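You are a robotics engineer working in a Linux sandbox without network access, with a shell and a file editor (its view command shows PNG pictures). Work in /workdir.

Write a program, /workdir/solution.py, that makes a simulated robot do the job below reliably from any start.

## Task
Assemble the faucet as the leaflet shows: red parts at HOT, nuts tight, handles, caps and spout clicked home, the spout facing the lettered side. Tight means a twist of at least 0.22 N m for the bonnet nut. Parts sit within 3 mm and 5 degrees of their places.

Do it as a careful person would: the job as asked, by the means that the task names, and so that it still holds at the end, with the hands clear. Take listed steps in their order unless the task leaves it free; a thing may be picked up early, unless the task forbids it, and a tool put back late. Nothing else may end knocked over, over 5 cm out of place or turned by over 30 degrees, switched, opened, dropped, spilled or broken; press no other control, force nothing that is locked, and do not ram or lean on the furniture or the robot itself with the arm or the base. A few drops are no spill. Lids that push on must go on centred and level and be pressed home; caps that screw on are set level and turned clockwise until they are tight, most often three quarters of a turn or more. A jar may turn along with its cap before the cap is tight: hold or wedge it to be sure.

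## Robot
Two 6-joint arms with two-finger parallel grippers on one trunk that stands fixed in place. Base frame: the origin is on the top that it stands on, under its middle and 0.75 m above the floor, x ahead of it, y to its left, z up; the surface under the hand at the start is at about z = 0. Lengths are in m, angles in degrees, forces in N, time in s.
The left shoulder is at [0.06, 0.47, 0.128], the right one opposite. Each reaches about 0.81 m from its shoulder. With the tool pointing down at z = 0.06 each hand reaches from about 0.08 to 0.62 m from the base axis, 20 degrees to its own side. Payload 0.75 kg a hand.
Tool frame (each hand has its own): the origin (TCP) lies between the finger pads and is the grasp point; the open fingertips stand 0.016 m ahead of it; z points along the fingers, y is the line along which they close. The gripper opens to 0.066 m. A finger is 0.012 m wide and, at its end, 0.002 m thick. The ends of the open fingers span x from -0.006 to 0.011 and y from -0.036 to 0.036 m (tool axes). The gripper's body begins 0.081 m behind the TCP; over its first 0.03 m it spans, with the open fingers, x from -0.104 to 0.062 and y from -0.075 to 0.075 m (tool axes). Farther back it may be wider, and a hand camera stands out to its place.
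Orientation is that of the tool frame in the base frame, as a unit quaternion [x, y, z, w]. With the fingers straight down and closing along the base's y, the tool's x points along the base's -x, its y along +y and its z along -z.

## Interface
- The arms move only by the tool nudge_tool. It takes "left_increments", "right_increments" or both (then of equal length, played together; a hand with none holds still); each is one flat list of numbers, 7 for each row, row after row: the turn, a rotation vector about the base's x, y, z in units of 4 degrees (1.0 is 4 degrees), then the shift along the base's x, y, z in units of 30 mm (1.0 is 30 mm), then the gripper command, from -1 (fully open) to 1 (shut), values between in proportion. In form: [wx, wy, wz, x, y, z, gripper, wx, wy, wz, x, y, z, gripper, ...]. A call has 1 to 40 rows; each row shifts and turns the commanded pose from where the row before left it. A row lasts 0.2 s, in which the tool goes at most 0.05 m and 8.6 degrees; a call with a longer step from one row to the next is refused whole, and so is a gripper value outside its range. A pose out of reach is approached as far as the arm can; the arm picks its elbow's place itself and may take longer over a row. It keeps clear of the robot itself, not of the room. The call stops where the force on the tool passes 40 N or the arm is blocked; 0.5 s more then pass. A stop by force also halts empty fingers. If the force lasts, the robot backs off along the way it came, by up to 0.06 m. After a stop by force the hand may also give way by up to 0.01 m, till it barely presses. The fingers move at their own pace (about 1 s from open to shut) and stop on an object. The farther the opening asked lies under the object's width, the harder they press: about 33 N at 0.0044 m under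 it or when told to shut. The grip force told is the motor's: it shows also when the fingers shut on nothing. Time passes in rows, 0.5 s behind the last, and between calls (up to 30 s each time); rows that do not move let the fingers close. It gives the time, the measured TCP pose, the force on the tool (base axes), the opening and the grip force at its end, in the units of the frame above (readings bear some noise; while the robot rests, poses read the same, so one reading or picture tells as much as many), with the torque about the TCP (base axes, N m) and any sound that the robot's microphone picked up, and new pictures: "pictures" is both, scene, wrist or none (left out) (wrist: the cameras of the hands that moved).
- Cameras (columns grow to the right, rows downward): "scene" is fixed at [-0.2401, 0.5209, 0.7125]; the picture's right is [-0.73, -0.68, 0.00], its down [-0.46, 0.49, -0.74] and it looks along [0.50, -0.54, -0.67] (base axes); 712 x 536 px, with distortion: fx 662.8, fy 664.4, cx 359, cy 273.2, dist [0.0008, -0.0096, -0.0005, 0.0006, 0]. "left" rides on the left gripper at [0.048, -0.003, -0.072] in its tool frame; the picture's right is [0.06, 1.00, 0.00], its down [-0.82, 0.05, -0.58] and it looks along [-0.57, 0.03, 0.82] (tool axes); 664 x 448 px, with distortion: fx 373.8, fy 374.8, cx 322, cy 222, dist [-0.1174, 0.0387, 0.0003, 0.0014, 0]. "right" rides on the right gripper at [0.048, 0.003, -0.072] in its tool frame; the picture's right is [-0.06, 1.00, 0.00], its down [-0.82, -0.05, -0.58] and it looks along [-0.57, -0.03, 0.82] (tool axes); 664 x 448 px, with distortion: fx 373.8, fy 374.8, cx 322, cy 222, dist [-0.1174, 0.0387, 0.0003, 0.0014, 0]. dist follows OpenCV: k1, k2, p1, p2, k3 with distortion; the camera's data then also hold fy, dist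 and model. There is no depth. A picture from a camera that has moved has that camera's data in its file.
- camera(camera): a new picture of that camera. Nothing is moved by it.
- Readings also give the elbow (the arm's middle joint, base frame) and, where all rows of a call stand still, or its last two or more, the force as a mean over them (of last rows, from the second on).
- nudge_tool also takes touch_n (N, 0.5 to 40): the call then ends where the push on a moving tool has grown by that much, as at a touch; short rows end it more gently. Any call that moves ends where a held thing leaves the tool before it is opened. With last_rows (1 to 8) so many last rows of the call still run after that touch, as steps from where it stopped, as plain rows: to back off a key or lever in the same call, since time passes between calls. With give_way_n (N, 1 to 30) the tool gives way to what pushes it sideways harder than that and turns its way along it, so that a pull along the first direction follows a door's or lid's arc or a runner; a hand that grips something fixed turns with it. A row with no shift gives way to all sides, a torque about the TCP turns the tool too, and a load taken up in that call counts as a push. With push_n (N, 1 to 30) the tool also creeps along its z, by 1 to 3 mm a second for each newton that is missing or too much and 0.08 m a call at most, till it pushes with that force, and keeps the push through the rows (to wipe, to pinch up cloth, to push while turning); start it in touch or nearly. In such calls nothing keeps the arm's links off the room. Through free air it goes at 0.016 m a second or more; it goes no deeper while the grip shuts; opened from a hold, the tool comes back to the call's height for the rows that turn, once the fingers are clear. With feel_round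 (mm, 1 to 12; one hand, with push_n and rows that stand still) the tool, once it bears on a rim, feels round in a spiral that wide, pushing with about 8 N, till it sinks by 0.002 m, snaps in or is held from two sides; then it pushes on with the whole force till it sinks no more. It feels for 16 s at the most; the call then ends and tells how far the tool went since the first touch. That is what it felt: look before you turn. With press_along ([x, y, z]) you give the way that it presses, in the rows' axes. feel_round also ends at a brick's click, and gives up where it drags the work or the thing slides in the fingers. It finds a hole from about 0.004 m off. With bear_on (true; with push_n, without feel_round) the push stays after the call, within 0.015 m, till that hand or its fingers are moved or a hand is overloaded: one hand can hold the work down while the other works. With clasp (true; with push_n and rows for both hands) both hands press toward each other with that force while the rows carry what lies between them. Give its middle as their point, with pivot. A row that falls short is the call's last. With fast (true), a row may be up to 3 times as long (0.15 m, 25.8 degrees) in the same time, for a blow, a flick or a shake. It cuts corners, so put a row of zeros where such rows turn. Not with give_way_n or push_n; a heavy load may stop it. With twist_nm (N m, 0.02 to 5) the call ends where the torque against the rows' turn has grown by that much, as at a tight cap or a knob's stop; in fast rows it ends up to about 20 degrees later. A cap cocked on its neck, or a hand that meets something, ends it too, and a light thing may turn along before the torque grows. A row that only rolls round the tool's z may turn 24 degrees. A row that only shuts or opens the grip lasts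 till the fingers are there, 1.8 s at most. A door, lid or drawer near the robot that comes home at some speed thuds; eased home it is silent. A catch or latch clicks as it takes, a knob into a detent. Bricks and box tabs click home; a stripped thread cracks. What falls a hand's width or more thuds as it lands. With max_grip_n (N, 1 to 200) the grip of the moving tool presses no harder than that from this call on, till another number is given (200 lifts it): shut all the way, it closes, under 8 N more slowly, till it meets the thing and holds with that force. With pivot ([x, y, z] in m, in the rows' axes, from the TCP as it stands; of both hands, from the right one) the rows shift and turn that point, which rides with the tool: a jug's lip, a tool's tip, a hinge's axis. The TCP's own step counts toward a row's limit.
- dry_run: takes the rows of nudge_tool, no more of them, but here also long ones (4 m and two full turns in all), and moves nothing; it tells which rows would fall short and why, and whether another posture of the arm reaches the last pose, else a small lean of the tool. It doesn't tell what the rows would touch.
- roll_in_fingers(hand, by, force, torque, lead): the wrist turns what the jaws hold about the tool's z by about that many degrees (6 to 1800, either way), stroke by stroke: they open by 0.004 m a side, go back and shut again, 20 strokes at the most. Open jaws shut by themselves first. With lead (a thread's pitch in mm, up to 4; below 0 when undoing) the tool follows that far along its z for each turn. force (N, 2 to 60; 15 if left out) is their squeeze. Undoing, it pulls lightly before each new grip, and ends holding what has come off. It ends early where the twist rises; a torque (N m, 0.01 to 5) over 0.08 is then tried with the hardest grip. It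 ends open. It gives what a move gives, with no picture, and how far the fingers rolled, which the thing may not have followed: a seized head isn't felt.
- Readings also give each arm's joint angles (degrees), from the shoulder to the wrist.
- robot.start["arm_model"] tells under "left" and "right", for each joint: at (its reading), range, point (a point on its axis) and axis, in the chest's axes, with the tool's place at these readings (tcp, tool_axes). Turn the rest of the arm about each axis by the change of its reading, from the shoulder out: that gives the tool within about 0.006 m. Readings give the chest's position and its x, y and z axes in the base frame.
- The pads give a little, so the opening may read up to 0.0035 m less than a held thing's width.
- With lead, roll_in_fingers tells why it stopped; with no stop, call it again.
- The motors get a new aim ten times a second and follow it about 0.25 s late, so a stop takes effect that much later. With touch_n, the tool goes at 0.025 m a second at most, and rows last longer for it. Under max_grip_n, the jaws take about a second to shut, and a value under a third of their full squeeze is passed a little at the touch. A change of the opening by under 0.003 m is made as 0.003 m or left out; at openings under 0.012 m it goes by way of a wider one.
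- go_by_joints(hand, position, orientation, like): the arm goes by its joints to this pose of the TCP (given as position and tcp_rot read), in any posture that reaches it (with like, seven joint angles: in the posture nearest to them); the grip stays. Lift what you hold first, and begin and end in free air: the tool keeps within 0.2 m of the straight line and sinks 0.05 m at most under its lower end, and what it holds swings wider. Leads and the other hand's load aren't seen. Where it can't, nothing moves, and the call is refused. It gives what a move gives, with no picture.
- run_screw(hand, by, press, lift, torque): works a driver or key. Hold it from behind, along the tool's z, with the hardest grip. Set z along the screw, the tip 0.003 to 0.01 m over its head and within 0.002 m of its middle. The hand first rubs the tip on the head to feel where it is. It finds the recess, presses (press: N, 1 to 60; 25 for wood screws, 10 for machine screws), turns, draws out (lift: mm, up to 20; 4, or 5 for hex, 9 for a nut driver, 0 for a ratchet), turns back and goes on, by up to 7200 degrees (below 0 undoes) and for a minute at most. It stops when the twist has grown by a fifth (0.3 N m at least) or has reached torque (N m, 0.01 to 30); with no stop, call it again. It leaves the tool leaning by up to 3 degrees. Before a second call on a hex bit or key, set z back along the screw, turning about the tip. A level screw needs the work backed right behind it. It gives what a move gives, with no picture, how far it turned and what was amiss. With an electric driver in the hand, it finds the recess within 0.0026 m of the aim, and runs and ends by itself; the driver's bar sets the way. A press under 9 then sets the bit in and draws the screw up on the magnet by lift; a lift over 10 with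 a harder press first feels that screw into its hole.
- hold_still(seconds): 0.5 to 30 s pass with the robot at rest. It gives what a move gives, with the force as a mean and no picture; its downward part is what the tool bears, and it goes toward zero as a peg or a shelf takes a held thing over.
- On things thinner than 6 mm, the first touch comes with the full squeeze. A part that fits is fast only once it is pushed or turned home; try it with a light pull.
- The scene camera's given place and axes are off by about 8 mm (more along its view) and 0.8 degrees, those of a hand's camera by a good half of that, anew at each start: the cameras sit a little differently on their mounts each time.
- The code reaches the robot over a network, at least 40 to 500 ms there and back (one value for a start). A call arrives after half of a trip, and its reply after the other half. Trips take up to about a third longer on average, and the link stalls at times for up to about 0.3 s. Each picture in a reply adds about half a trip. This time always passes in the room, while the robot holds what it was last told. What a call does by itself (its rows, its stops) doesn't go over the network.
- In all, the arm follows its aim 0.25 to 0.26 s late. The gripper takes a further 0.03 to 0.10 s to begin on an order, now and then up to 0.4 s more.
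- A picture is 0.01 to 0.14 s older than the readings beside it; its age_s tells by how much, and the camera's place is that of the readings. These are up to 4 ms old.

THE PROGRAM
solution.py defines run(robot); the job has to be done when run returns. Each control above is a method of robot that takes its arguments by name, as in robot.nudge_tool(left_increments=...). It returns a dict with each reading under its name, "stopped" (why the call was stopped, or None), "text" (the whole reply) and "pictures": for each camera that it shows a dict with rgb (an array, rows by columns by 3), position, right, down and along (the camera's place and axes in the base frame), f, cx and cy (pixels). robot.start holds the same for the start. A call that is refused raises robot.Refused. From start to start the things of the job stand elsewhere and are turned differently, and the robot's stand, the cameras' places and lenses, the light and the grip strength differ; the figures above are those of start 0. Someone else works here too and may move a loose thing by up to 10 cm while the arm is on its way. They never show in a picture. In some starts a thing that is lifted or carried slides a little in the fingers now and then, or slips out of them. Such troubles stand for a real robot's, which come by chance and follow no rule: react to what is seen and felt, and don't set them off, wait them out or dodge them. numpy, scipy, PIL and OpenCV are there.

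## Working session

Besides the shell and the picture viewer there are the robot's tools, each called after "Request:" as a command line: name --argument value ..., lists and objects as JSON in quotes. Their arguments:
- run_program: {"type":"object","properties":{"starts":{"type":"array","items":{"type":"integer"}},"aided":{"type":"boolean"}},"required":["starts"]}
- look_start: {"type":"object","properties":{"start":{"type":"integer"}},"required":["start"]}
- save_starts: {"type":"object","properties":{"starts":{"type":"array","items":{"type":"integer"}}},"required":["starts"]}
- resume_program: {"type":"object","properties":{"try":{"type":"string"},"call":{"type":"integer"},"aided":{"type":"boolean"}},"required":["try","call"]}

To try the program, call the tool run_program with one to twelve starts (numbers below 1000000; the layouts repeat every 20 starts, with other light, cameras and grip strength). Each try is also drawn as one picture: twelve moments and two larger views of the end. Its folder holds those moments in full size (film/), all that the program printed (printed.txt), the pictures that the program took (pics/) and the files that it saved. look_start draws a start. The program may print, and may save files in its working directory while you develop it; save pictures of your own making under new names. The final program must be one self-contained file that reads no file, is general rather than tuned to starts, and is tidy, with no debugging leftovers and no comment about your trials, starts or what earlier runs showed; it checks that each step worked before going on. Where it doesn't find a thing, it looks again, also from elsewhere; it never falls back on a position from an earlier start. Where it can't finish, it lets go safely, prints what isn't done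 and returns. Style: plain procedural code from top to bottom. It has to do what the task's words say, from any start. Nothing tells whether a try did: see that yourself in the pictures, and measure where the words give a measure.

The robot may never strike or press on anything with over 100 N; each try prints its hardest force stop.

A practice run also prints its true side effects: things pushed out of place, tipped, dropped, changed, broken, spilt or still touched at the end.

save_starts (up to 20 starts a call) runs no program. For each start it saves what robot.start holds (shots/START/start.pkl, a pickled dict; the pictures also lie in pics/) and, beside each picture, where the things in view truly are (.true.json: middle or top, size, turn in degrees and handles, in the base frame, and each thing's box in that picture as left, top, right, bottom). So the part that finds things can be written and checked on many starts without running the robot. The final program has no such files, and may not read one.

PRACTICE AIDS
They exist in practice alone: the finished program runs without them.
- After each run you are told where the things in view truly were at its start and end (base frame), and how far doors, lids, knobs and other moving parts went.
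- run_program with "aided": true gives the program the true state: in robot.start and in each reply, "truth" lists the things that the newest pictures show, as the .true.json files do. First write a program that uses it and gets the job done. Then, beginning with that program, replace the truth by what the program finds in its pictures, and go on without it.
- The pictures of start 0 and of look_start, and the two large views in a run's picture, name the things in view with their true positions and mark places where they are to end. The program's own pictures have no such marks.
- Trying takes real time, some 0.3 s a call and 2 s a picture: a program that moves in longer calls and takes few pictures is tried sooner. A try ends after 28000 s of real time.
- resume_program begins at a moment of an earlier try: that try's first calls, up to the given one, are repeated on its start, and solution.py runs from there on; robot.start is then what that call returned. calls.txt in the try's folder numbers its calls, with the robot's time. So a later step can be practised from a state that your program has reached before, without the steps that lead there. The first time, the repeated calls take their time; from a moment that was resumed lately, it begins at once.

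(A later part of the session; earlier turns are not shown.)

```bash
cd /workdir && cat src/10_geom.py src/20_arm.py
```

```text
"""Assemble the faucet.

The arms first calibrate themselves and their cameras on the faucet body and find the parts by their outlines.
Then each part is fetched, turned over or passed to the other hand by way of the table if need be, seated,
tightened or clicked home, and checked with a camera, in the order of the leaflet.
"""

from types import SimpleNamespace

import cv2
import numpy as np
from scipy.spatial.transform import Rotation

MM = 0.001
UP = np.array([0.0, 0.0, 1.0])
HANDS = ("left", "right")
SIDE = {"left": 1, "right": -1}
S = SimpleNamespace()  # what the program knows about the robot and the work


class Trouble(Exception):
    """A step did not work; another attempt may mend it."""


class Hopeless(Trouble):
    """A step did not work, and another attempt would not help."""


# ---------------------------------------------------------------- geometry

def unit(v):
    v = np.asarray(v, float)
    return v / (np.linalg.norm(v, axis=-1, keepdims=True) + 1e-12)


def spin(axis, degrees):
    """Rotation matrix about an axis."""
    x, y, z = unit(axis)
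    k = np.array([[0, -z, y], [z, 0, -x], [-y, x, 0]])
    a = np.radians(degrees)
    return np.eye(3) + np.sin(a) * k + (1 - np.cos(a)) * k @ k


def pose(position, rotation=np.eye(3)):
    T = np.eye(4)
    T[:3, :3], T[:3, 3] = rotation, position
    return T


def inverse(T):
    return pose(-T[:3, :3].T @ T[:3, 3], T[:3, :3].T)


def apply(T, points):
    return np.asarray(points) @ T[:3, :3].T + T[:3, 3]


def shifted(T, offset):
    return pose(T[:3, 3] + offset, T[:3, :3])


def twist(x):
    """Pose from a shift and a rotation vector."""
    return pose(x[:3], Rotation.from_rotvec(x[3:]).as_matrix())


def difference(A, B):
    """Shift and rotation vector, in base axes, that lead from pose A to pose B."""
    return np.r_[B[:3, 3] - A[:3, 3], Rotation.from_matrix(B[:3, :3] @ A[:3, :3].T).as_rotvec()]


def nudged(T, x):
    """T shifted, and turned about its own origin, in base axes."""
    return pose(T[:3, 3] + x[:3], Rotation.from_rotvec(x[3:]).as_matrix() @ T[:3, :3])


def angle(a, b):
    return np.degrees(np.arccos(np.clip(unit(a) @ unit(b), -1, 1)))


def swing(a, b):
    """The smallest rotation that turns direction a into direction b."""
    axis = np.cross(a, b)
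    if np.linalg.norm(axis) < 1e-9:
        axis = np.cross(a, [0.3, 0.9, 0.1])
    return spin(axis, angle(a, b))


def heading(v):
    return np.degrees(np.arctan2(v[1], v[0]))


def wrapped(degrees, period=360.0):
    return (degrees + period / 2) % period - period / 2


def facing(yaw, pitch=0.0):
    """Tool pointing down with its camera looking along yaw; pitch raises the fingers that way."""
    return spin(UP, yaw) @ spin([0, 1, 0], 180.0 - pitch)


# ---------------------------------------------------------------- the arms

JOINTS = [0, 1, 3, 4, 5, 6]
SAG = np.radians([0, -3.15, -0.55, -7.8, -6.25, 0])  # how far each command must lead its joint, per metre of the hand's lever
DRAG = np.radians([[0.14, 0.31, 0.38, 0.1, 0.22, 0.18], [0, 1.85, 0, 0, 0, 0]])  # the same for friction: fixed and per metre
EFFORT = np.radians([0.7, 0.6, 0.8, 1.5, 1.2, 1.5]) ** -2  # reluctance to use each joint for a fine correction
STIFFNESS = np.array([160.0, 300.0, 340.0, 54.0, 140.0, 50.0])  # N m per radian
LIMITS = np.radians([[-60, 75.5], [-100, 69], [20, 174], [-102, 102], [13, 123], [-170, 170]])
CRANK = np.arctan2(0.0595, 0.3)  # the elbow's offset from the upper arm's line
OPEN = 0.066


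def load_arm(start, hand):
    """Joint axes, limits and camera mount of one arm, with an empty calibration."""
    model, chest = start["arm_model"][hand], np.array(start["chest position"])
    axes = unit(np.array(model["axis"])[JOINTS])
    tool = Rotation.from_matrix(np.array(model["tool_axes"]).T).as_matrix()
    cross = np.array([[[0, -z, y], [z, 0, -x], [-y, x, 0]] for x, y, z in axes])
    picture = start["pictures"][hand]
    camera = np.array([picture["right"], picture["down"], picture["along"]]).T
    arm = SimpleNamespace(
        zero=np.radians(model["at"])[JOINTS], limits=np.radians(model["range"])[JOINTS],
        points=np.array(model["point"])[JOINTS] + chest, axes=axes, cross=cross, square=cross @ cross,
        tool=pose(np.array(model["tcp"]) + chest, tool), error=np.zeros(12), lead=np.zeros(6),
        opening=OPEN, held=None, grip=np.eye(4), first_grip=np.eye(4))
    arm.q = arm.zero.copy()
    arm.mount = inverse(arm.tool) @ pose(picture["position"], Rotation.from_matrix(camera).as_matrix())
    return arm


def forward(hand, q):
    """Tool pose at joint angles q, and a point on and the direction of each joint's axis."""
    arm = S.arm[hand]
    a = (q - arm.zero)[:, None, None]
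    turns = np.eye(3) + np.sin(a) * arm.cross + (1 - np.cos(a)) * arm.square
    R, t = np.eye(3), np.zeros(3)
    points, axes = np.empty((6, 3)), np.empty((6, 3))
    for i in range(6):
        points[i], axes[i] = R @ arm.points[i] + t, R @ arm.axes[i]
        R = R @ turns[i]
        t = points[i] - R @ arm.points[i]
    return pose(t, R) @ arm.tool, points, axes


def jacobian(T, points, axes):
    return np.r_[np.cross(axes, T[:3, 3] - points).T, axes.T]


def tool_pose(hand, q=None):
    """Where the tool truly is when the joints read q."""
    arm = S.arm[hand]
    return forward(hand, (arm.q if q is None else q) + arm.error[:6])[0]


def camera_mount(hand):
    arm = S.arm[hand]
    return arm.mount @ twist(arm.error[6:])


def solve_arm(hand, T, near):
    """Joint readings near the given ones that truly put the tool at T; None if there are none."""
    arm = S.arm[hand]
    q = near + arm.error[:6]
    for _ in range(25):
        F, points, axes = forward(hand, q)
        miss = difference(F, T)
        if np.abs(miss).max() < 2e-5:
            q = q - arm.error[:6]
            inside = (q > arm.limits[:, 0] + 0.05) & (q < arm.limits[:, 1] - 0.05)
            return q if inside.all() and q[2] > np.radians(20) else None
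        J = jacobian(F, points, axes)
        step = np.linalg.solve(J.T @ J + 1e-5 * np.eye(6), J.T @ miss)
        q = q + step * min(1.0, 0.5 / np.abs(step).max())
    return None


def postures(hand, poses):
    """For a stack of tool poses: joint readings with the elbow up, which of them the arm can take, elbows and wrists."""
    arm = S.arm[hand]
    shoulder, sense = arm.points[1], arm.axes[0, 2]
    upper, fore, tool = np.linalg.norm(np.diff([shoulder, arm.points[2], arm.points[4], arm.tool[:3, 3]], axis=0), axis=1)
    wrist = poses[:, :3, 3] - tool * poses[:, :3, 2]
    x, y, z = (wrist - shoulder).T
    bearing, slope, span = np.arctan2(y, x), np.arctan2(np.hypot(x, y), z), np.sqrt(x * x + y * y + z * z)
    first = slope - np.arccos(np.clip((upper ** 2 + span ** 2 - fore ** 2) / (2 * upper * span), -1, 1))
    second = slope + np.arccos(np.clip((fore ** 2 + span ** 2 - upper ** 2) / (2 * fore * span), -1, 1))
    elbow = shoulder + upper * np.c_[np.sin(first) * np.cos(bearing), np.sin(first) * np.sin(bearing), np.cos(first)]
    M = Rotation.from_euler("ZY", np.c_[bearing, second]).as_matrix().transpose(0, 2, 1) @ poses[:, :3, :3]
    q = np.c_[sense * bearing, first - CRANK, second - first + CRANK, sense * np.arctan2(M[:, 1, 2], M[:, 0, 2]),
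              np.arccos(np.clip(M[:, 2, 2], -1, 1)), sense * np.arctan2(M[:, 2, 1], -M[:, 2, 0])] - arm.error[:6]
    return q, (span < 0.598) & (q > LIMITS[:, 0]).all(1) & (q < LIMITS[:, 1]).all(1), elbow, wrist


def posture(hand, T):
    """Joint readings for one tool pose; None if it is out of reach."""
    q, possible = postures(hand, T[None])[:2]
    return q[0] if possible[0] else None


def take_readings(reply):
    """Refine each arm's rounded joint angles with its finer position reading."""
    S.reply = reply
    for hand, arm in S.arm.items():
        q = np.radians(reply[hand + "_joint angles"])[JOINTS]
        T = pose(reply[hand + "_position"], Rotation.from_quat(reply[hand + "_tcp_rot"]).as_matrix())
        F, points, axes = forward(hand, q)
        J, weight = jacobian(F, points, axes), np.array([30.0, 30.0, 30.0, 0.7, 0.7, 0.7])
        arm.q = q + np.linalg.solve(J.T * weight @ J + np.eye(6), J.T * weight @ difference(F, T))
        arm.width = reply[hand + "_grip_width"]


def leads(hand, q):
    """How far each joint's command must lead it to bear the arm's weight, and how much more to overcome friction."""
    T, joints, axes = forward(hand, q)
    lever = (np.cross(UP, apply(T, -0.12 * UP) - joints) * axes).sum(1)
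    return SAG * lever, DRAG[0] + DRAG[1] * np.abs(lever)


def grip_value(hand):
    return float(np.clip(1 - 2 * S.arm[hand].opening / OPEN, -1, 1))


def send(hand, commands, **options):
    """Run joint commands as rows; the arm's lead keeps account of how far its command lies ahead of it."""
    arm = S.arm[hand]
    command = arm.q + arm.lead
    commands = [q for a, b in zip([command] + commands, commands) for q in swept(hand, a, b, 1.4)]
    for first in range(0, len(commands), 40):
        rows = []
        for goal in commands[first:first + 40]:
            step = difference(forward(hand, command)[0], forward(hand, goal)[0])
            rows += [*(np.degrees(step[3:]) / 4), *(step[:3] / 0.03), grip_value(hand)]
            command = goal
        reply = S.robot.nudge_tool(**{hand + "_increments": [float(x) for x in rows]}, **options)
        take_readings(reply)
        if "out of reach" in reply["text"] and not reply["stopped"]:
            reply["stopped"] = "out of reach"
        arm.lead = leads(hand, arm.q)[0] if reply["stopped"] else command - arm.q
        if "pop" in str(reply.get("heard")):
            note_pop(hand)
        if reply["stopped"]:
            break
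    check_grip(hand)
    return reply


def note_pop(hand):
    """A pop means that the clicked part nearest to the fingers has come out again."""
    clicked = [part for part in S.parts if part.clicked]
    if clicked:
        part = min(clicked, key=lambda part: (part.hand != hand, np.linalg.norm(middle(part) - tool_pose(hand)[:3, 3])))
        part.clicked = part.done = False


def check_grip(hand):
    """Notice when a part has slipped out of the fingers."""
    arm = S.arm[hand]
    part = arm.held
    if part is not None and (arm.width < 3 * MM or "left the" in (S.reply["stopped"] or "")):
        part.pose, arm.held = tool_pose(hand) @ arm.grip, None
        forget(part)
        raise Trouble("the %s slipped out of the fingers" % name_of(part))


def play(hand, path, contact=False, **options):
    """Follow a path of joint readings, each command leading its joint against weight and friction."""
    arm = S.arm[hand]
    q, commands = arm.q, []
    sag, drag = leads(hand, q)
    slack = np.clip(arm.lead - sag, -drag, drag)
    if np.abs(arm.lead - sag - slack).max() > np.radians(0.5):
        commands = swept(hand, q + arm.lead, q + sag + slack)
    for goal in path:
        sag, drag = leads(hand, goal)
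        slack, q = np.clip(slack + 8 * (goal - q), -drag, drag), goal
        commands.append(goal + sag + slack)
    reply = send(hand, commands, **options)
    if reply["stopped"] and not contact:
        raise Trouble("the %s arm was stopped" % hand)
    if not reply["stopped"] and np.linalg.norm(reply[hand + "_contact_force"]) < 6.5:
        arm.lead = sag + slack
    return reply


def stay(hand, rows=1, **options):
    """Keep the arm's command as it is."""
    arm = S.arm[hand]
    return send(hand, [arm.q + arm.lead] * rows, **options)


def felt(hand):
    """The force with which the tool presses down."""
    return S.reply.get(hand + "_mean force", S.reply[hand + "_contact_force"])[2]


def press_lead(hand):
    """How far each joint's command must lead it for each newton with which the tool presses down."""
    arm = S.arm[hand]
    return -jacobian(*forward(hand, arm.q + arm.error[:6]))[2] / STIFFNESS


def relax(hand, spares=(0.8, 1.1, 1.4)):
    """Take the load off the arm where it stands, backing off by these shares of its friction."""
    arm = S.arm[hand]
    for spare in spares:
        sag, drag = leads(hand, arm.q)
        send(hand, swept(hand, arm.q + arm.lead, arm.q + sag - spare * drag * [0, 1, 1, 0, 0, 0]))
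        if felt(hand) < 4:
            return


def straight(hand, A, B, near, step=0.02, turn=5.0):
    """Joint readings along the straight line from pose A to pose B; None if it leaves the reach."""
    d = difference(A, B)
    count = int(max(1, np.ceil(np.linalg.norm(d[:3]) / step), np.ceil(np.degrees(np.linalg.norm(d[3:])) / turn)))
    path = []
    for k in range(1, count + 1):
        near = solve_arm(hand, nudged(A, d * k / count), near)
        if near is None:
            return None
        path.append(near)
    return path


def swept(hand, start, goal, stride=1.0):
    """Joint readings evenly spaced from start to goal, each within a row of the one before."""
    poses = [forward(hand, q)[0] for q in np.linspace(start, goal, 7)]
    steps = np.array([difference(A, B) for A, B in zip(poses, poses[1:])])
    rows = 6 * max(np.linalg.norm(steps[:, :3], axis=1).max() / 0.03, np.linalg.norm(steps[:, 3:], axis=1).max() / 0.1)
    return list(np.linspace(start, goal, int(rows / stride) + 2)[1:])


def glide(hand, T, step=0.02, turn=5.0, **options):
    """Move the tool in a straight line to T."""
    path = straight(hand, tool_pose(hand), T, S.arm[hand].q, step, turn)
    if path is None:
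        raise Trouble("a place is out of the %s arm's reach" % hand)
    return play(hand, path, **options)


def settle(hand, T, within=0.7 * MM, height=1.5 * MM, point=np.zeros(3), tries=10):
    """Correct the pose, sparing the stiff joints, until this point of the tool lies where T puts it; False if something is met."""
    arm = S.arm[hand]
    for _ in range(tries):
        now, joints, axes = forward(hand, arm.q + arm.error[:6])
        miss = difference(now @ pose(point), T @ pose(point))
        if np.hypot(*miss[:2]) < within and abs(miss[2]) < height and np.linalg.norm(miss[3:]) < np.radians(1.2):
            break
        scale = 1 / np.array([within, within, 1.5 * height, 0.025, 0.025, 0.025])
        J, miss = jacobian(now @ pose(point), joints, axes) * scale[:, None], miss * scale
        change = np.zeros(6)
        for moving in (slice(None), None):
            if moving is None:
                moving = np.abs(change) > np.radians(0.05)
            A, change = J[:, moving], np.zeros(6)
            change[moving] = np.linalg.solve(A.T @ A + np.diag(EFFORT[moving]), A.T @ miss)
        play(hand, swept(hand, arm.q, arm.q + change))
        if felt(hand) > 6:
            relax(hand)
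            return False
    return True


def creep(hand, T, point=np.zeros(3), stage=0.008):
    """Go straight to T in short stages, each aimed anew; False if something is met."""
    way = apply(T, point) - apply(tool_pose(hand), point)
    for share in np.linspace(1, 0, int(np.linalg.norm(way) / stage) + 2)[1:]:
        glide(hand, shifted(T, -share * way))
        if felt(hand) > 6 or not settle(hand, shifted(T, -share * way), 1.0 * MM, 4 * MM, point, 2):
            relax(hand)
            return False
    return True


def set_fingers(hand, opening, **options):
    """Open or shut the fingers with the arm at rest."""
    arm = S.arm[hand]
    arm.opening = opening
    return stay(hand, 3, **options)
```

```bash
cd /workdir && cat src/65_plan.py src/70_grasp.py
```

```text
# ---------------------------------------------------------------- planning how to take a part and where to put it

PINCH = np.array([2.0, 0.0, 11.0]) * MM  # the point between the fingertips that meets the part's axis
TIP = np.array([2.3, 0.0, 16.3]) * MM  # the end of the shut fingers
HOLD = {"valve": (29.5, 13.4), "nut": (8.0, 37.4), "bell": (13.0, 47.0), "sleeve": (12.0, 40.4),
        "handle": (20.0, 20.4), "cap": (7.0, 20.5), "spout": (125.0, 16.0)}  # mm up the axis where it is held, its width there
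SEAT = {"valve": 56.0, "nut": 65.0, "bell": 56.5, "sleeve": 56.5, "handle": 96.0, "cap": 118.5, "spout": 60.0}  # mm, of the foot
LEAN = {"valve": 30, "nut": 20, "bell": 30, "sleeve": 30, "handle": 20, "cap": 25, "spout": 56}  # of the tool at mounting
TIPPED = {"valve": 10, "nut": 15, "bell": 10, "sleeve": 10, "handle": 5, "cap": 15, "spout": 0}  # degrees from which it still settles
REGRASP = 7.0  # the cost of putting a part down and taking it again


def turns(kind):
    """The turns about its axis that leave a part looking the same."""
    step = {"handle": 90, "spout": 360}.get(kind, 15)
    return np.array([pose([0, 0, 0], spin(UP, yaw)) for yaw in range(0, 360, step)])


def grasps(kind):
    """Tool poses in the part's frame; the grasps of one row hold it in the same way."""
    height = HOLD[kind][0]
    pitches = np.arange(-180, 180, 5)
    rises = 2 * (kind == "cap") * np.cos(np.radians(pitches)) + 2 * (kind == "valve") * np.abs(np.sin(np.radians(pitches)))
    rises += 2 * (KNOB_HEIGHT - height) * (kind == "handle") * (np.abs(pitches) > 90)
    holds = [(height + rise, 45 * (kind == "handle"), pitch) for rise, pitch in zip(rises, pitches)]
    if kind == "spout":
        holds = [(z, 0, pitch) for z in (height, 117) for pitch in range(-20, 21, 5)]
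        holds += [(z, yaw, pitch) for z in (65, 85, 105) for yaw in range(0, 360, 15) for pitch in range(-90, 91, 5)]
    tools = np.array([pose(z * MM * UP, facing(yaw, pitch)) @ pose(-PINCH) for z, yaw, pitch in holds])
    if kind == "spout":  # its collar has to show in the hand's camera
        collars = np.array([apply(inverse(T @ S.arm["right"].mount), 0.03 * UP) for T in tools])
        tools = tools[np.abs(collars[:, 1]) < 0.56 * collars[:, 2]]
    return turns(kind)[None] @ tools[:, None]


def standoff(kind):
    """How far the hand keeps off before a grasp, and lifts after it."""
    return 0.033 if kind == "spout" else 0.05


def opening_for(kind):
    return min(OPEN, (HOLD[kind][1] + 20) * MM)


def strain(hand, poses):
    """How awkward each tool pose is for the arm; infinite where it cannot take it."""
    q, possible, elbow, wrist = postures(hand, poses)
    shoulder = S.arm[hand].points[1]
    tilt = np.degrees(np.arccos(np.clip(-poses[:, 2, 2], -1, 1)))
    cost = (np.maximum(np.linalg.norm(wrist - shoulder, axis=1) - 0.47, 0) / 0.04) ** 2 + (tilt / 25) ** 2
    cost += (q[:, 3] / 1.2) ** 2 + (np.maximum(0.7 - q[:, 4], 0) / 0.2) ** 2 + (q[:, 5] / 2.4) ** 4
    cost += np.maximum(2 - np.minimum(q - LIMITS[:, 0], LIMITS[:, 1] - q).min(1) / 0.04, 0) ** 2
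    cost += (np.maximum(tilt - 48, 0) / 5) ** 2
    possible &= tilt < (60 if S.arm[hand].held is None else 68)
    return np.where(possible & (SIDE[hand] * (elbow[:, 1] - shoulder[1]) < ELBOW_OUT), cost, np.inf), elbow, wrist


def grasp_costs(hand, part, T, tools, shut=False):
    """The cost of each tool pose for taking or leaving the part when it is at T, with the ways there and away."""
    flat = tools.reshape(-1, 4, 4)
    stops = [flat, flat @ pose(-standoff(part.kind) * UP), pose(standoff(part.kind) * UP) @ flat]
    cost = np.mean([strain(hand, poses)[0] for poses in stops], 0)
    for other, failed in S.spoilt:
        apart = (flat - failed)[:, :3] / [0.4, 0.4, 0.4, 0.03]
        cost += 4 * (other == hand) * np.exp(-(apart ** 2).sum((1, 2)))
    if part.kind == "handle":  # its knobs bar the way from the side
        cost[np.abs(flat[:, :3, 2] @ T[:3, 2]) < 0.55] = np.inf
    live = np.isfinite(cost)
    solids = obstacles(without=[part])
    if part.kind == "spout" and part.hand is None:
        line = apply(T, spout_line())
        solids = np.r_[solids, [rod(a, b, 9 * MM) for a, b in zip(line[2:], line[3:])], part_solids(new_part("spout", T))[:1]]
    solids = solids[[gaps(one[None], np.array([[*T[:3, 3], 0.0]]))[0] < 0.3 for one in solids]]
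    own = hand_balls(0.0 if shut else opening_for(part.kind))
    own[-len(PALM_BALLS):, 3] += 0.005
    for poses in stops * bool(live.any()):
        elbow, wrist = strain(hand, poses[live])[1:]
        centres = np.concatenate([own[:, :3] @ poses[live, :3, :3].transpose(0, 2, 1) + poses[live, None, :3, 3],
                                  (0.7 * wrist + 0.3 * elbow)[:, None]], 1)
        balls = np.c_[centres.reshape(-1, 3), np.tile([*own[:, 3], 0.05], len(centres))]
        room = gaps(solids, balls).reshape(len(centres), -1).min(1)
        floor = np.minimum(gaps(S.boards, balls), balls[:, 2] - balls[:, 3]).reshape(len(centres), -1).min(1)
        cost[live] += (np.maximum(0.012 - room, 0) / 0.006) ** 2 + (np.maximum(0.003 - floor, 0) / 0.002) ** 2
        cost[live] += np.where((room < 0.002) | (floor < -0.001), np.inf, 0)
    return cost.reshape(tools.shape[:-2])


def seat_pose(kind, boss):
    """Where a part belongs; the spout's arc points to the lettered side."""
    return S.body @ pose(BOSS[boss] * [1, 1, 0] + SEAT[kind] * MM * UP, spin(UP, 180))


def spots(part, count):
    """Level, free places that both arms reach, the best first and well apart."""
    x, y = np.mgrid[0.12:0.48:0.012, -0.36:0.36:0.012]
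    points = np.c_[x.ravel(), y.ravel(), np.zeros(x.size)]
    foot = STACKS[part.kind][0][0] * MM + 0.008
    room = gaps(obstacles(without=[part]), np.c_[points + 0.02 * UP, np.full(x.size, foot)])
    edge = board_gap(points)
    points[:, 2] = 2 * BOARD[2] * (edge < 0)
    leans = np.array([pose(0.04 * UP, facing(yaw, pitch)) for yaw in range(-90, 91, 45) for pitch in (-25, -12, 0, 12, 25)])
    tools = (np.array([pose(point) for point in points])[:, None] @ leans).reshape(-1, 4, 4)
    costs = [np.minimum(strain(hand, tools)[0].reshape(len(points), -1).min(1), 15) for hand in HANDS]
    cost = sum(costs) + (np.maximum(0.05 - room, 0) / 0.02) ** 2
    chosen = []
    for k in np.argsort(cost):
        if room[k] > 0.006 and abs(edge[k]) > foot and all(np.linalg.norm(points[k] - other) > 0.033 for other in chosen):
            chosen.append(points[k])
    return chosen[:count]


def roomy_spots(part, count):
    """Level places with room all round, where the part can lie and be taken from any side."""
    x, y = np.mgrid[0.15:0.45:0.02, -0.5:0.5:0.02]
    points = np.c_[x.ravel(), y.ravel(), np.zeros(x.size)]
    room = gaps(obstacles(without=[part]), np.c_[points + 0.02 * UP, np.zeros(x.size)])
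    edge = board_gap(points)
    points[:, 2] = 2 * BOARD[2] * (edge < 0)
    span = np.hypot(points[:, 0] - 0.06, np.abs(points[:, 1]) - 0.47)
    cost = np.abs(span - 0.38) - 2 * np.minimum(room, 0.1) + 0.3 * np.linalg.norm(points - middle(part), axis=1)
    chosen = []
    for k in np.argsort(cost):
        if room[k] > 0.04 and abs(edge[k]) > 0.035 and all(np.linalg.norm(points[k] - other) > 0.06 for other in chosen):
            chosen.append(points[k])
    return chosen[:count]


def laid(part, leans):
    """Poses in which the part, leaning in any of these ways, touches the table at a roomy place and nothing else."""
    solids, balls = obstacles(without=[part]), part_balls(part.kind)
    poses = [pose(-R[:, 2] * MIDDLE[part.kind] * MM, R) for R in leans]
    poses = [shifted(T, -lowest(part.kind, T) * UP) for T in poses]
    poses = [pose(point, spin(UP, yaw)) @ T for point in roomy_spots(part, 3) for yaw in range(0, 360, 45) for T in poses]
    return [T for T in poses if gaps(solids, moved_balls(T, balls)).min() > 0.005]


def lying(part):
    """Poses in which the part could be laid on its side, or a handle on two of its knobs."""
    if part.kind == "handle":
        return laid(part, [spin([1, 0, 0], TOPPLED) @ spin(UP, 45)])
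    return laid(part, [swing(up, UP) for up in ([FLAT, FLAT * [1, -1, 1]] if part.kind == "spout" else [np.array([0, 1.0, 0])])])


def rests(part):
    """Poses in which the part could be put down on the way; the spout stands only in its boss."""
    toppled = part.pose[2, 2] < 0.7
    if part.kind == "spout":
        poses = [seat_pose("spout", "middle") @ pose([0, 0, 0], spin(UP, yaw)) for yaw in range(0, 360, 20)]
    else:
        poses = [pose(point, spin(UP, yaw)) for point in spots(part, 12) + roomy_spots(part, 3 * toppled)
                 for yaw in ((0, 30, 60) if part.kind == "handle" else (0,))]
    if part.pose[2, 2] < -0.7:
        poses += [pose(point + STACKS[part.kind][-1][2] * MM * UP, facing(0)) for point in roomy_spots(part, 3)]
    return poses + (lying(part) if toppled else [])


def tippings(part, place):
    """The tilts at which a part may be let go at a place on the table, each with its cost.

    A handle that is set on two knobs with its foot the lower end falls upright."""
    most = 75 if part.kind == "handle" and part.pose[2, 2] < 0.7 < place[2, 2] else TIPPED[part.kind]
    return [(tilt, min((tilt / 7) ** 2, 5 + (tilt / 35) ** 2)) for tilt in range(-most, most + 1, 5)]


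def plan(part, boss):
    """The next move for a part: the hand, its grasp in the part's frame and where to put it (None: on the boss).

    With no boss named, the part is only to be put where it has room."""
    tools = grasps(part.kind)
    upright = -tools[:, 0, 2, 2] > np.cos(np.radians(LEAN[part.kind] + 0.1))

    def costs(T):
        return np.array([grasp_costs(hand, part, T, T @ tools) for hand in HANDS])

    first = costs(grounded(part))
    if boss is None:
        last, stops = np.full(first.shape[:2], np.inf), [pose(point) for point in roomy_spots(part, 6)] + lying(part)
    else:
        last = np.where(upright, 2 * costs(seat_pose(part.kind, boss)).min(2), np.inf)
        stops = [] if (first.min(2) + last).min() < last.min() + REGRASP or np.isinf(first.min()) else rests(part)
    taking = np.array([costs(T).min(2) for T in stops] + [last])
    leaving = np.array([np.min([np.roll(row, tilt // 5, 1) + cost for tilt, cost in tippings(part, T)], 0)
                        for T, row in zip(stops, taking)] + [last])
    ahead = np.r_[np.full(len(stops), np.inf), 0.0]
    for _ in range(3):
        ahead[:-1] = REGRASP + ((taking[:-1, None] + leaving[None]).min((2, 3)) + ahead).min(1)
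    if boss is None:
        ahead[:-1] = [REGRASP * (T[2, 2] < 0.7) for T in stops]
    total = first.min(2) + leaving + ahead[:, None, None]
    stop, k, row = np.unravel_index(total.argmin(), total.shape)
    if not np.isfinite(total.min()):
        return None
    return SimpleNamespace(part=part, hand=HANDS[k], grasp=tools[row, first[k, row].argmin()], stop=(stops + [None])[stop], cost=total.min())


def plan_rake(part):
    """How the shut fingertips can best draw a part into the open: the hand, its pose at the start, and the way."""
    solids, balls = obstacles(without=[part]), moved_balls(part.pose, part_balls(part.kind))
    centre = apply(part.pose, [0, 0, BALANCE[2]]) if part.kind == "spout" else middle(part)
    foot = np.array([*centre[:2], 0.005 + 2 * BOARD[2] * (board_gap([centre])[0] < 0.02)])
    leans = [facing(yaw, pitch) @ spin([1, 0, 0], roll) for yaw in range(0, 360, 30) for pitch in (-30, 0, 30) for roll in (-30, -15, 0, 15, 30)]
    options = []
    for way in 0.06 * np.c_[COMPASS, np.zeros(len(COMPASS))]:
        rooms = [gaps(solids, balls + [*share * way, 0]).min() for share in (0, 0.3, 0.6, 1)]
        if min(rooms[1:]) < min(rooms[0], 0.01):
            continue
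        depth = ((hull_points(part.kind, part.pose) - centre) @ -unit(way)).max() if part.kind != "spout" else 0.008
        for behind in (1.0, 0.6, 0.2):
            tools = np.array([pose(foot - behind * (depth + 0.005) * unit(way), R) @ pose(-TIP) for R in leans])
            for hand in HANDS:
                costs = grasp_costs(hand, part, part.pose, tools, True)
                costs += grasp_costs(hand, part, shifted(part.pose, way), pose(way) @ tools, True)
                options.append((costs.min() - 15 * behind - 400 * min(rooms[-1], 0.06), hand, tools[costs.argmin()], way))
    return min(options, key=lambda option: option[0])[1:] if any(np.isfinite(option[0]) for option in options) else None


# ---------------------------------------------------------------- taking parts and putting them down

def backed(T, distance):
    """Tool pose T drawn back along the fingers."""
    return T @ pose(-distance * UP)


def tool_yaw(T):
    return heading(np.cross(T[:3, 1], UP))


def other_hand(hand):
    return HANDS[1 - HANDS.index(hand)]


def name_of(part):
    return " ".join(filter(None, (part.colour, part.kind)))


def forget(part, doubted=False):
    """Strike a part from the known ones, so that it is looked for again; a doubted pose counts for less from then on."""
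    S.parts = [other for other in S.parts if other is not part]
    S.phantoms += [part] * doubted
    S.last_seen = middle(part)


def untwisted(T, model):
    """T turned about its own axis as the model is."""
    return pose(T[:3, 3], swing(model[:3, 2], T[:3, 2]) @ model[:3, :3])


def alike(kind, T, model):
    """Of the poses in which the part looks as it does at T, the one turned most like the model."""
    if kind in ("handle", "spout"):
        return max(T @ turns(kind), key=lambda other: other[:3, 0] @ model[:3, 0])
    return untwisted(T, model)


def refit(part, views):
    """Correct a loose part's pose from fresh views, or strike it from the known ones if it is not there."""
    poses = [part.pose, grounded(part)]
    if part.kind == "spout" or abs(part.pose[2, 2]) < 0.7:
        poses += [pose(middle(part), spin(UP, yaw)) @ pose(-middle(part)) @ part.pose for yaw in (-12, -8, -4, 4, 8, 12)]
    if part.kind == "spout" and part.pose[2, 2] < 0.7:
        poses += rocked(part)
    if part.kind != "spout" and (part.strayed or part.kind == "cap"):
        point = middle(part) * [1, 1, 0] + (lowest(part.kind, part.pose) + 0.014) * UP
        poses += resting(part.kind, point, True) + resting(part.kind, point, False)[0 if part.strayed else -1:]
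    ranked = scan(views, lambda eye: part_edges(part.kind, part.colour, eye), poses, square_grid(0.012, 0.002), 4)
    found = best_fit(part.kind, part.colour, leading(ranked, 3), views, (14, 9, 6, 4, 3, 3))
    if part.kind == "handle" and part.strayed:
        found = polished(found, views, (14, 9, 6, 4, 3, 3))
    latest = fit_part(found, views[-1:], (5, 3, 3), [3 * MM, 3 * MM, 1 * MM, 1e-3, 1e-3, 0.03 if part.kind == "handle" else 1e-3])
    say("refit", name_of(part), round(found.share, 2), round(latest, 2), dpose(part.pose, found.pose), "tilt", round(angle(found.pose[:3, 2], UP)), pose_truth(found))  #dev
    for view in views: shot("refit", view, [outline(view, part.kind, part.colour, found.pose)])  #dev
    if found.share < SURE[part.kind] or latest < 0.6 * SURE[part.kind]:
        forget(part, doubted=True)
        raise Trouble("the %s is not where it was" % name_of(part))
    part.pose = alike(part.kind, found.pose, part.pose)
    if part.kind == "spout":
        part.pose = shifted(part.pose, max(-0.003 - lowest("spout", part.pose), 0) * UP)


def spans(hand, kind):
    """Whether the shut fingers stand as far apart as this kind of part is wide; a valve has two widths."""
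    return -5 < S.arm[hand].width / MM - HOLD[kind][1] < (8 if kind == "valve" else 5)


def collar_swing(view, T):
    """How the held spout has swung from T about the y axis; its collar alone shows that."""
    def collar(eye):
        edges = part_edges("spout", None, eye)
        return edges[edges[:, 2] < 0.0315]

    swings = [pose([0, 0, 0], spin([0, 1, 0], tilt)) for tilt in sorted(range(-30, 31), key=abs)]
    scores = [scan([view], collar, [one @ T], np.outer([-1.5, 0, 1.5], [0, MM, 0]), 2)[0][0] for one in swings]
    return swings[np.argmax(scores) if max(scores) > max(scores[:5]) + 0.08 else 0]


def see_held(hand, view):
    """Measure how the held part sits in the fingers; it may have slid down the pads or swung between them."""
    arm = S.arm[hand]
    kind, colour = arm.held.kind, arm.held.colour
    plumb = pose(PINCH, swing(UP, -view.tool[2, :3] * [1, 0, 1]))
    inner, before = SimpleNamespace(**vars(view)), inverse(plumb) @ arm.first_grip
    inner.camera, hinge = inverse(plumb) @ camera_mount(hand), inverse(before)[:3, 3]
    if kind == "spout":
        before = collar_swing(inner, before) @ before
    firm = new_part(kind, before, colour)
    firm.share = fit_part(firm, [inner], (12, 8, 5, 3, 3), [2 * MM, 0.3 * MM, 0.7 * MM, 0.02, 0.03, 0.05], hinge)
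    firm.evidence += 0.2 * abs(firm.evidence) + 6
    poses = [pose([0, 0, slide * MM], spin([0, 1, 0], tilt)) @ before
             for slide in (-3, 0, 3, 6, 9) for tilt in (-36, -24, -12, -6, 0, 6, 12, 24, 36)]
    fits = [firm]
    for _, T in scan([inner], lambda eye: part_edges(kind, colour, eye), poses, np.outer(np.arange(-2, 3), [1.2 * MM, 0, 0]), 4)[:4]:
        fit = new_part(kind, T, colour)
        fit.share = fit_part(fit, [inner], (12, 8, 5, 3, 3), [1.2 * MM, 0.3 * MM, 3 * MM, 0.02, 0.15, 0.1], hinge)
        ahead, _, down, _, swung, _ = np.abs(difference(before @ pose(hinge), fit.pose @ pose(hinge)))
        fit.evidence -= 1.5 * (ahead / MM) ** 2 + down / MM + 11 * swung
        fits.append(fit)
    best = max(fits, key=lambda fit: fit.evidence)
    say("held", round(best.share, 2), "firm" if best is firm else "LOOSE", dpose(before @ pose(hinge), best.pose @ pose(hinge)), [round(f.evidence) for f in fits], ft(hand), held_truth(hand, plumb @ best.pose))  #dev
    shot("held", view, [outline(view, kind, colour, view.tool @ plumb @ best.pose)])  #dev
    if not spans(hand, kind) or best.share < 0.6 * SURE[kind]:
        raise Trouble("the %s does not sit right in the fingers" % name_of(arm.held))
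    arm.grip, arm.first_grip = plumb @ best.pose, plumb @ (before if best is firm else best.pose)


def approach(part, move, leeway):
    """Bring the open hand before the part and see it from there; whether the planned grasp still suits."""
    hand, T = move.hand, grounded(part) @ move.grasp
    S.attempt = [(hand, T)]
    park(other_hand(hand))
    S.arm[hand].opening = opening_for(part.kind)
    views = [look_at(hand, apply(T, PINCH), tool_yaw(T), 0.2 + 0.08 * (part.kind == "spout"), turns=(70, -70, 45, -45, 100, -100))]
    travel(hand, backed(T, standoff(part.kind)))
    refit(part, [view for view in views if view is not None] + [look(hand)])
    change = difference(T, part.pose @ move.grasp)
    free = np.isfinite(grasp_costs(hand, part, grounded(part), grounded(part) @ move.grasp))
    return free and np.linalg.norm(change[:3]) < 0.01 * leeway and np.linalg.norm(change[3:]) < np.radians(8) * leeway


def close_on(part, move):
    """Bring the fingers round the part and shut them on it."""
    hand, T = move.hand, part.pose @ move.grasp
    glide(hand, backed(T, 0.025))
    settle(hand, backed(T, 0.025), 1.5 * MM, 4 * MM)
    glide(hand, backed(T, 0.002), 0.008)
    settle(hand, T, 1 * MM, 1 * MM, tries=6)
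    say("at grasp", err(hand, T), ft(hand))  #dev
    if np.linalg.norm(tool_pose(hand)[:3, 3] - T[:3, 3]) > 0.004:
        raise Trouble("the fingers do not get round the %s" % name_of(part))
    set_fingers(hand, 0)
    say("shut", err(hand, T), ft(hand))  #dev
    if not spans(hand, part.kind):
        set_fingers(hand, opening_for(part.kind))
        forget(part, doubted=True)
        raise Trouble("the fingers missed the %s" % name_of(part))


def take(part, move):
    """Take hold of the part, lift it and see how it sits."""
    hand, arm = move.hand, S.arm[move.hand]
    close_on(part, move)
    grip = inverse(tool_pose(hand)) @ part.pose
    R = swing(grip[:3, 2], grip[:3, 2] * [1, 0, 1]) @ grip[:3, :3]
    centre = apply(move.grasp, PINCH)
    arm.grip = arm.first_grip = pose(apply(grip, centre) * [1, 0, 1] - R @ centre, R)
    arm.held, part.hand, part.boss = part, hand, None
    glide(hand, shifted(part.pose @ move.grasp, standoff(part.kind) * UP))
    see_held(hand, look(hand))


def draw_back(hand):
    """Draw the hand a little way off: an empty one along its fingers, a laden one upward."""
    T = tool_pose(hand)
    goals = [backed(T, 0.045), shifted(T, 0.045 * UP), backed(T, 0.025), shifted(T, 0.025 * UP)]
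    for goal in goals if S.arm[hand].held is None else goals[1::2]:
        if posture(hand, goal) is not None:
            glide(hand, goal)
            return


def let_go(hand):
    """Open the fingers where they are and draw them back."""
    arm = S.arm[hand]
    part, arm.held = arm.held, None
    part.pose = tool_pose(hand) @ arm.grip
    relax(hand, [0.0 if part.clicked else 0.6])
    hooks = part.kind == "handle" and part.pose[2, 2] < 0.9  # a tilted handle's knobs would catch on half open fingers
    set_fingers(hand, OPEN if hooks else max(opening_for(part.kind), min(OPEN, arm.width + 0.012)))
    part.hand = None
    draw_back(hand)


def best_turn(hand, places, tipped=False):
    """Of these places and the poses that look like them, tipped if that may be, the one in which the arm best leaves its part."""
    arm, options = S.arm[hand], []
    hull = np.insert(hull_points(arm.held.kind, arm.grip), 3, 1, axis=1)
    for T in places:
        tilts, costs = np.array(tippings(arm.held, T) if tipped else [(0, 0)]).T
        rocks = np.array([pose(PINCH, spin([0, 1, 0], tilt)) @ pose(-PINCH) for tilt in tilts])
        tools = (T @ turns(arm.held.kind) @ inverse(arm.grip))[:, None] @ rocks
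        tools[..., 2, 3] += lowest(arm.held.kind, T) - (tools[..., 2, :] @ hull.T).min(2)
        costs = grasp_costs(hand, arm.held, T, tools) + costs
        options.append((costs.min(), tools[np.unravel_index(costs.argmin(), costs.shape)]))
    cost, tool = min(options, key=lambda option: option[0])
    if not np.isfinite(cost):
        raise Trouble("the %s arm cannot place the %s as it holds it" % (hand, name_of(arm.held)))
    S.attempt = [(hand, tool)]
    return tool @ arm.grip


def set_down(hand, place, margin):
    """Lower the held part onto the table from this far above its place, and let go."""
    arm = S.arm[hand]
    T = place @ inverse(arm.grip)
    travel(hand, shifted(T, standoff(arm.held.kind) * UP))
    glide(hand, shifted(T, margin * UP))
    settle(hand, shifted(T, margin * UP), 2 * MM, 3 * MM)
    glide(hand, shifted(T, -0.01 * UP), 0.003, contact=True, touch_n=4)
    say("down", err(hand, T), ft(hand))  #dev
    let_go(hand)


def put_down(hand, place):
    """Carry the held part to a place on the table and set it down there."""
    arm = S.arm[hand]
    part = arm.held
    travel(hand, shifted(best_turn(hand, [place], True) @ inverse(arm.grip), standoff(part.kind) * UP))
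    see_held(hand, look(hand))
    set_down(hand, best_turn(hand, [place], True), 0.011)
    part.pose = place



def rake(part):
    """Draw a part that no hand can take into the open with the shut fingertips."""
    stroke = plan_rake(part)
    if stroke is None:
        return
    hand, T, way = stroke
    say("RAKE", name_of(part), hand, (apply(T, TIP) * 1e3).round(), round(angle(T[:3, 2], -UP)), way.round(3))  #dev
    S.attempt = [(hand, T)]
    park(other_hand(hand))
    travel(hand, shifted(T, 0.055 * UP))
    set_fingers(hand, 0)
    settle(hand, shifted(T, 0.045 * UP), 1.5 * MM, 4 * MM)
    glide(hand, T, 0.003, contact=True, touch_n=5)
    say("raking", err(hand, T), ft(hand))  #dev
    T = shifted(T, way + max(tool_pose(hand)[2, 3] - T[2, 3] - 0.005, 0) * UP)
    glide(hand, T, 0.004, contact=True, touch_n=14)
    say("raked", err(hand, T), ft(hand))  #dev
    glide(hand, shifted(tool_pose(hand), 0.055 * UP))
```

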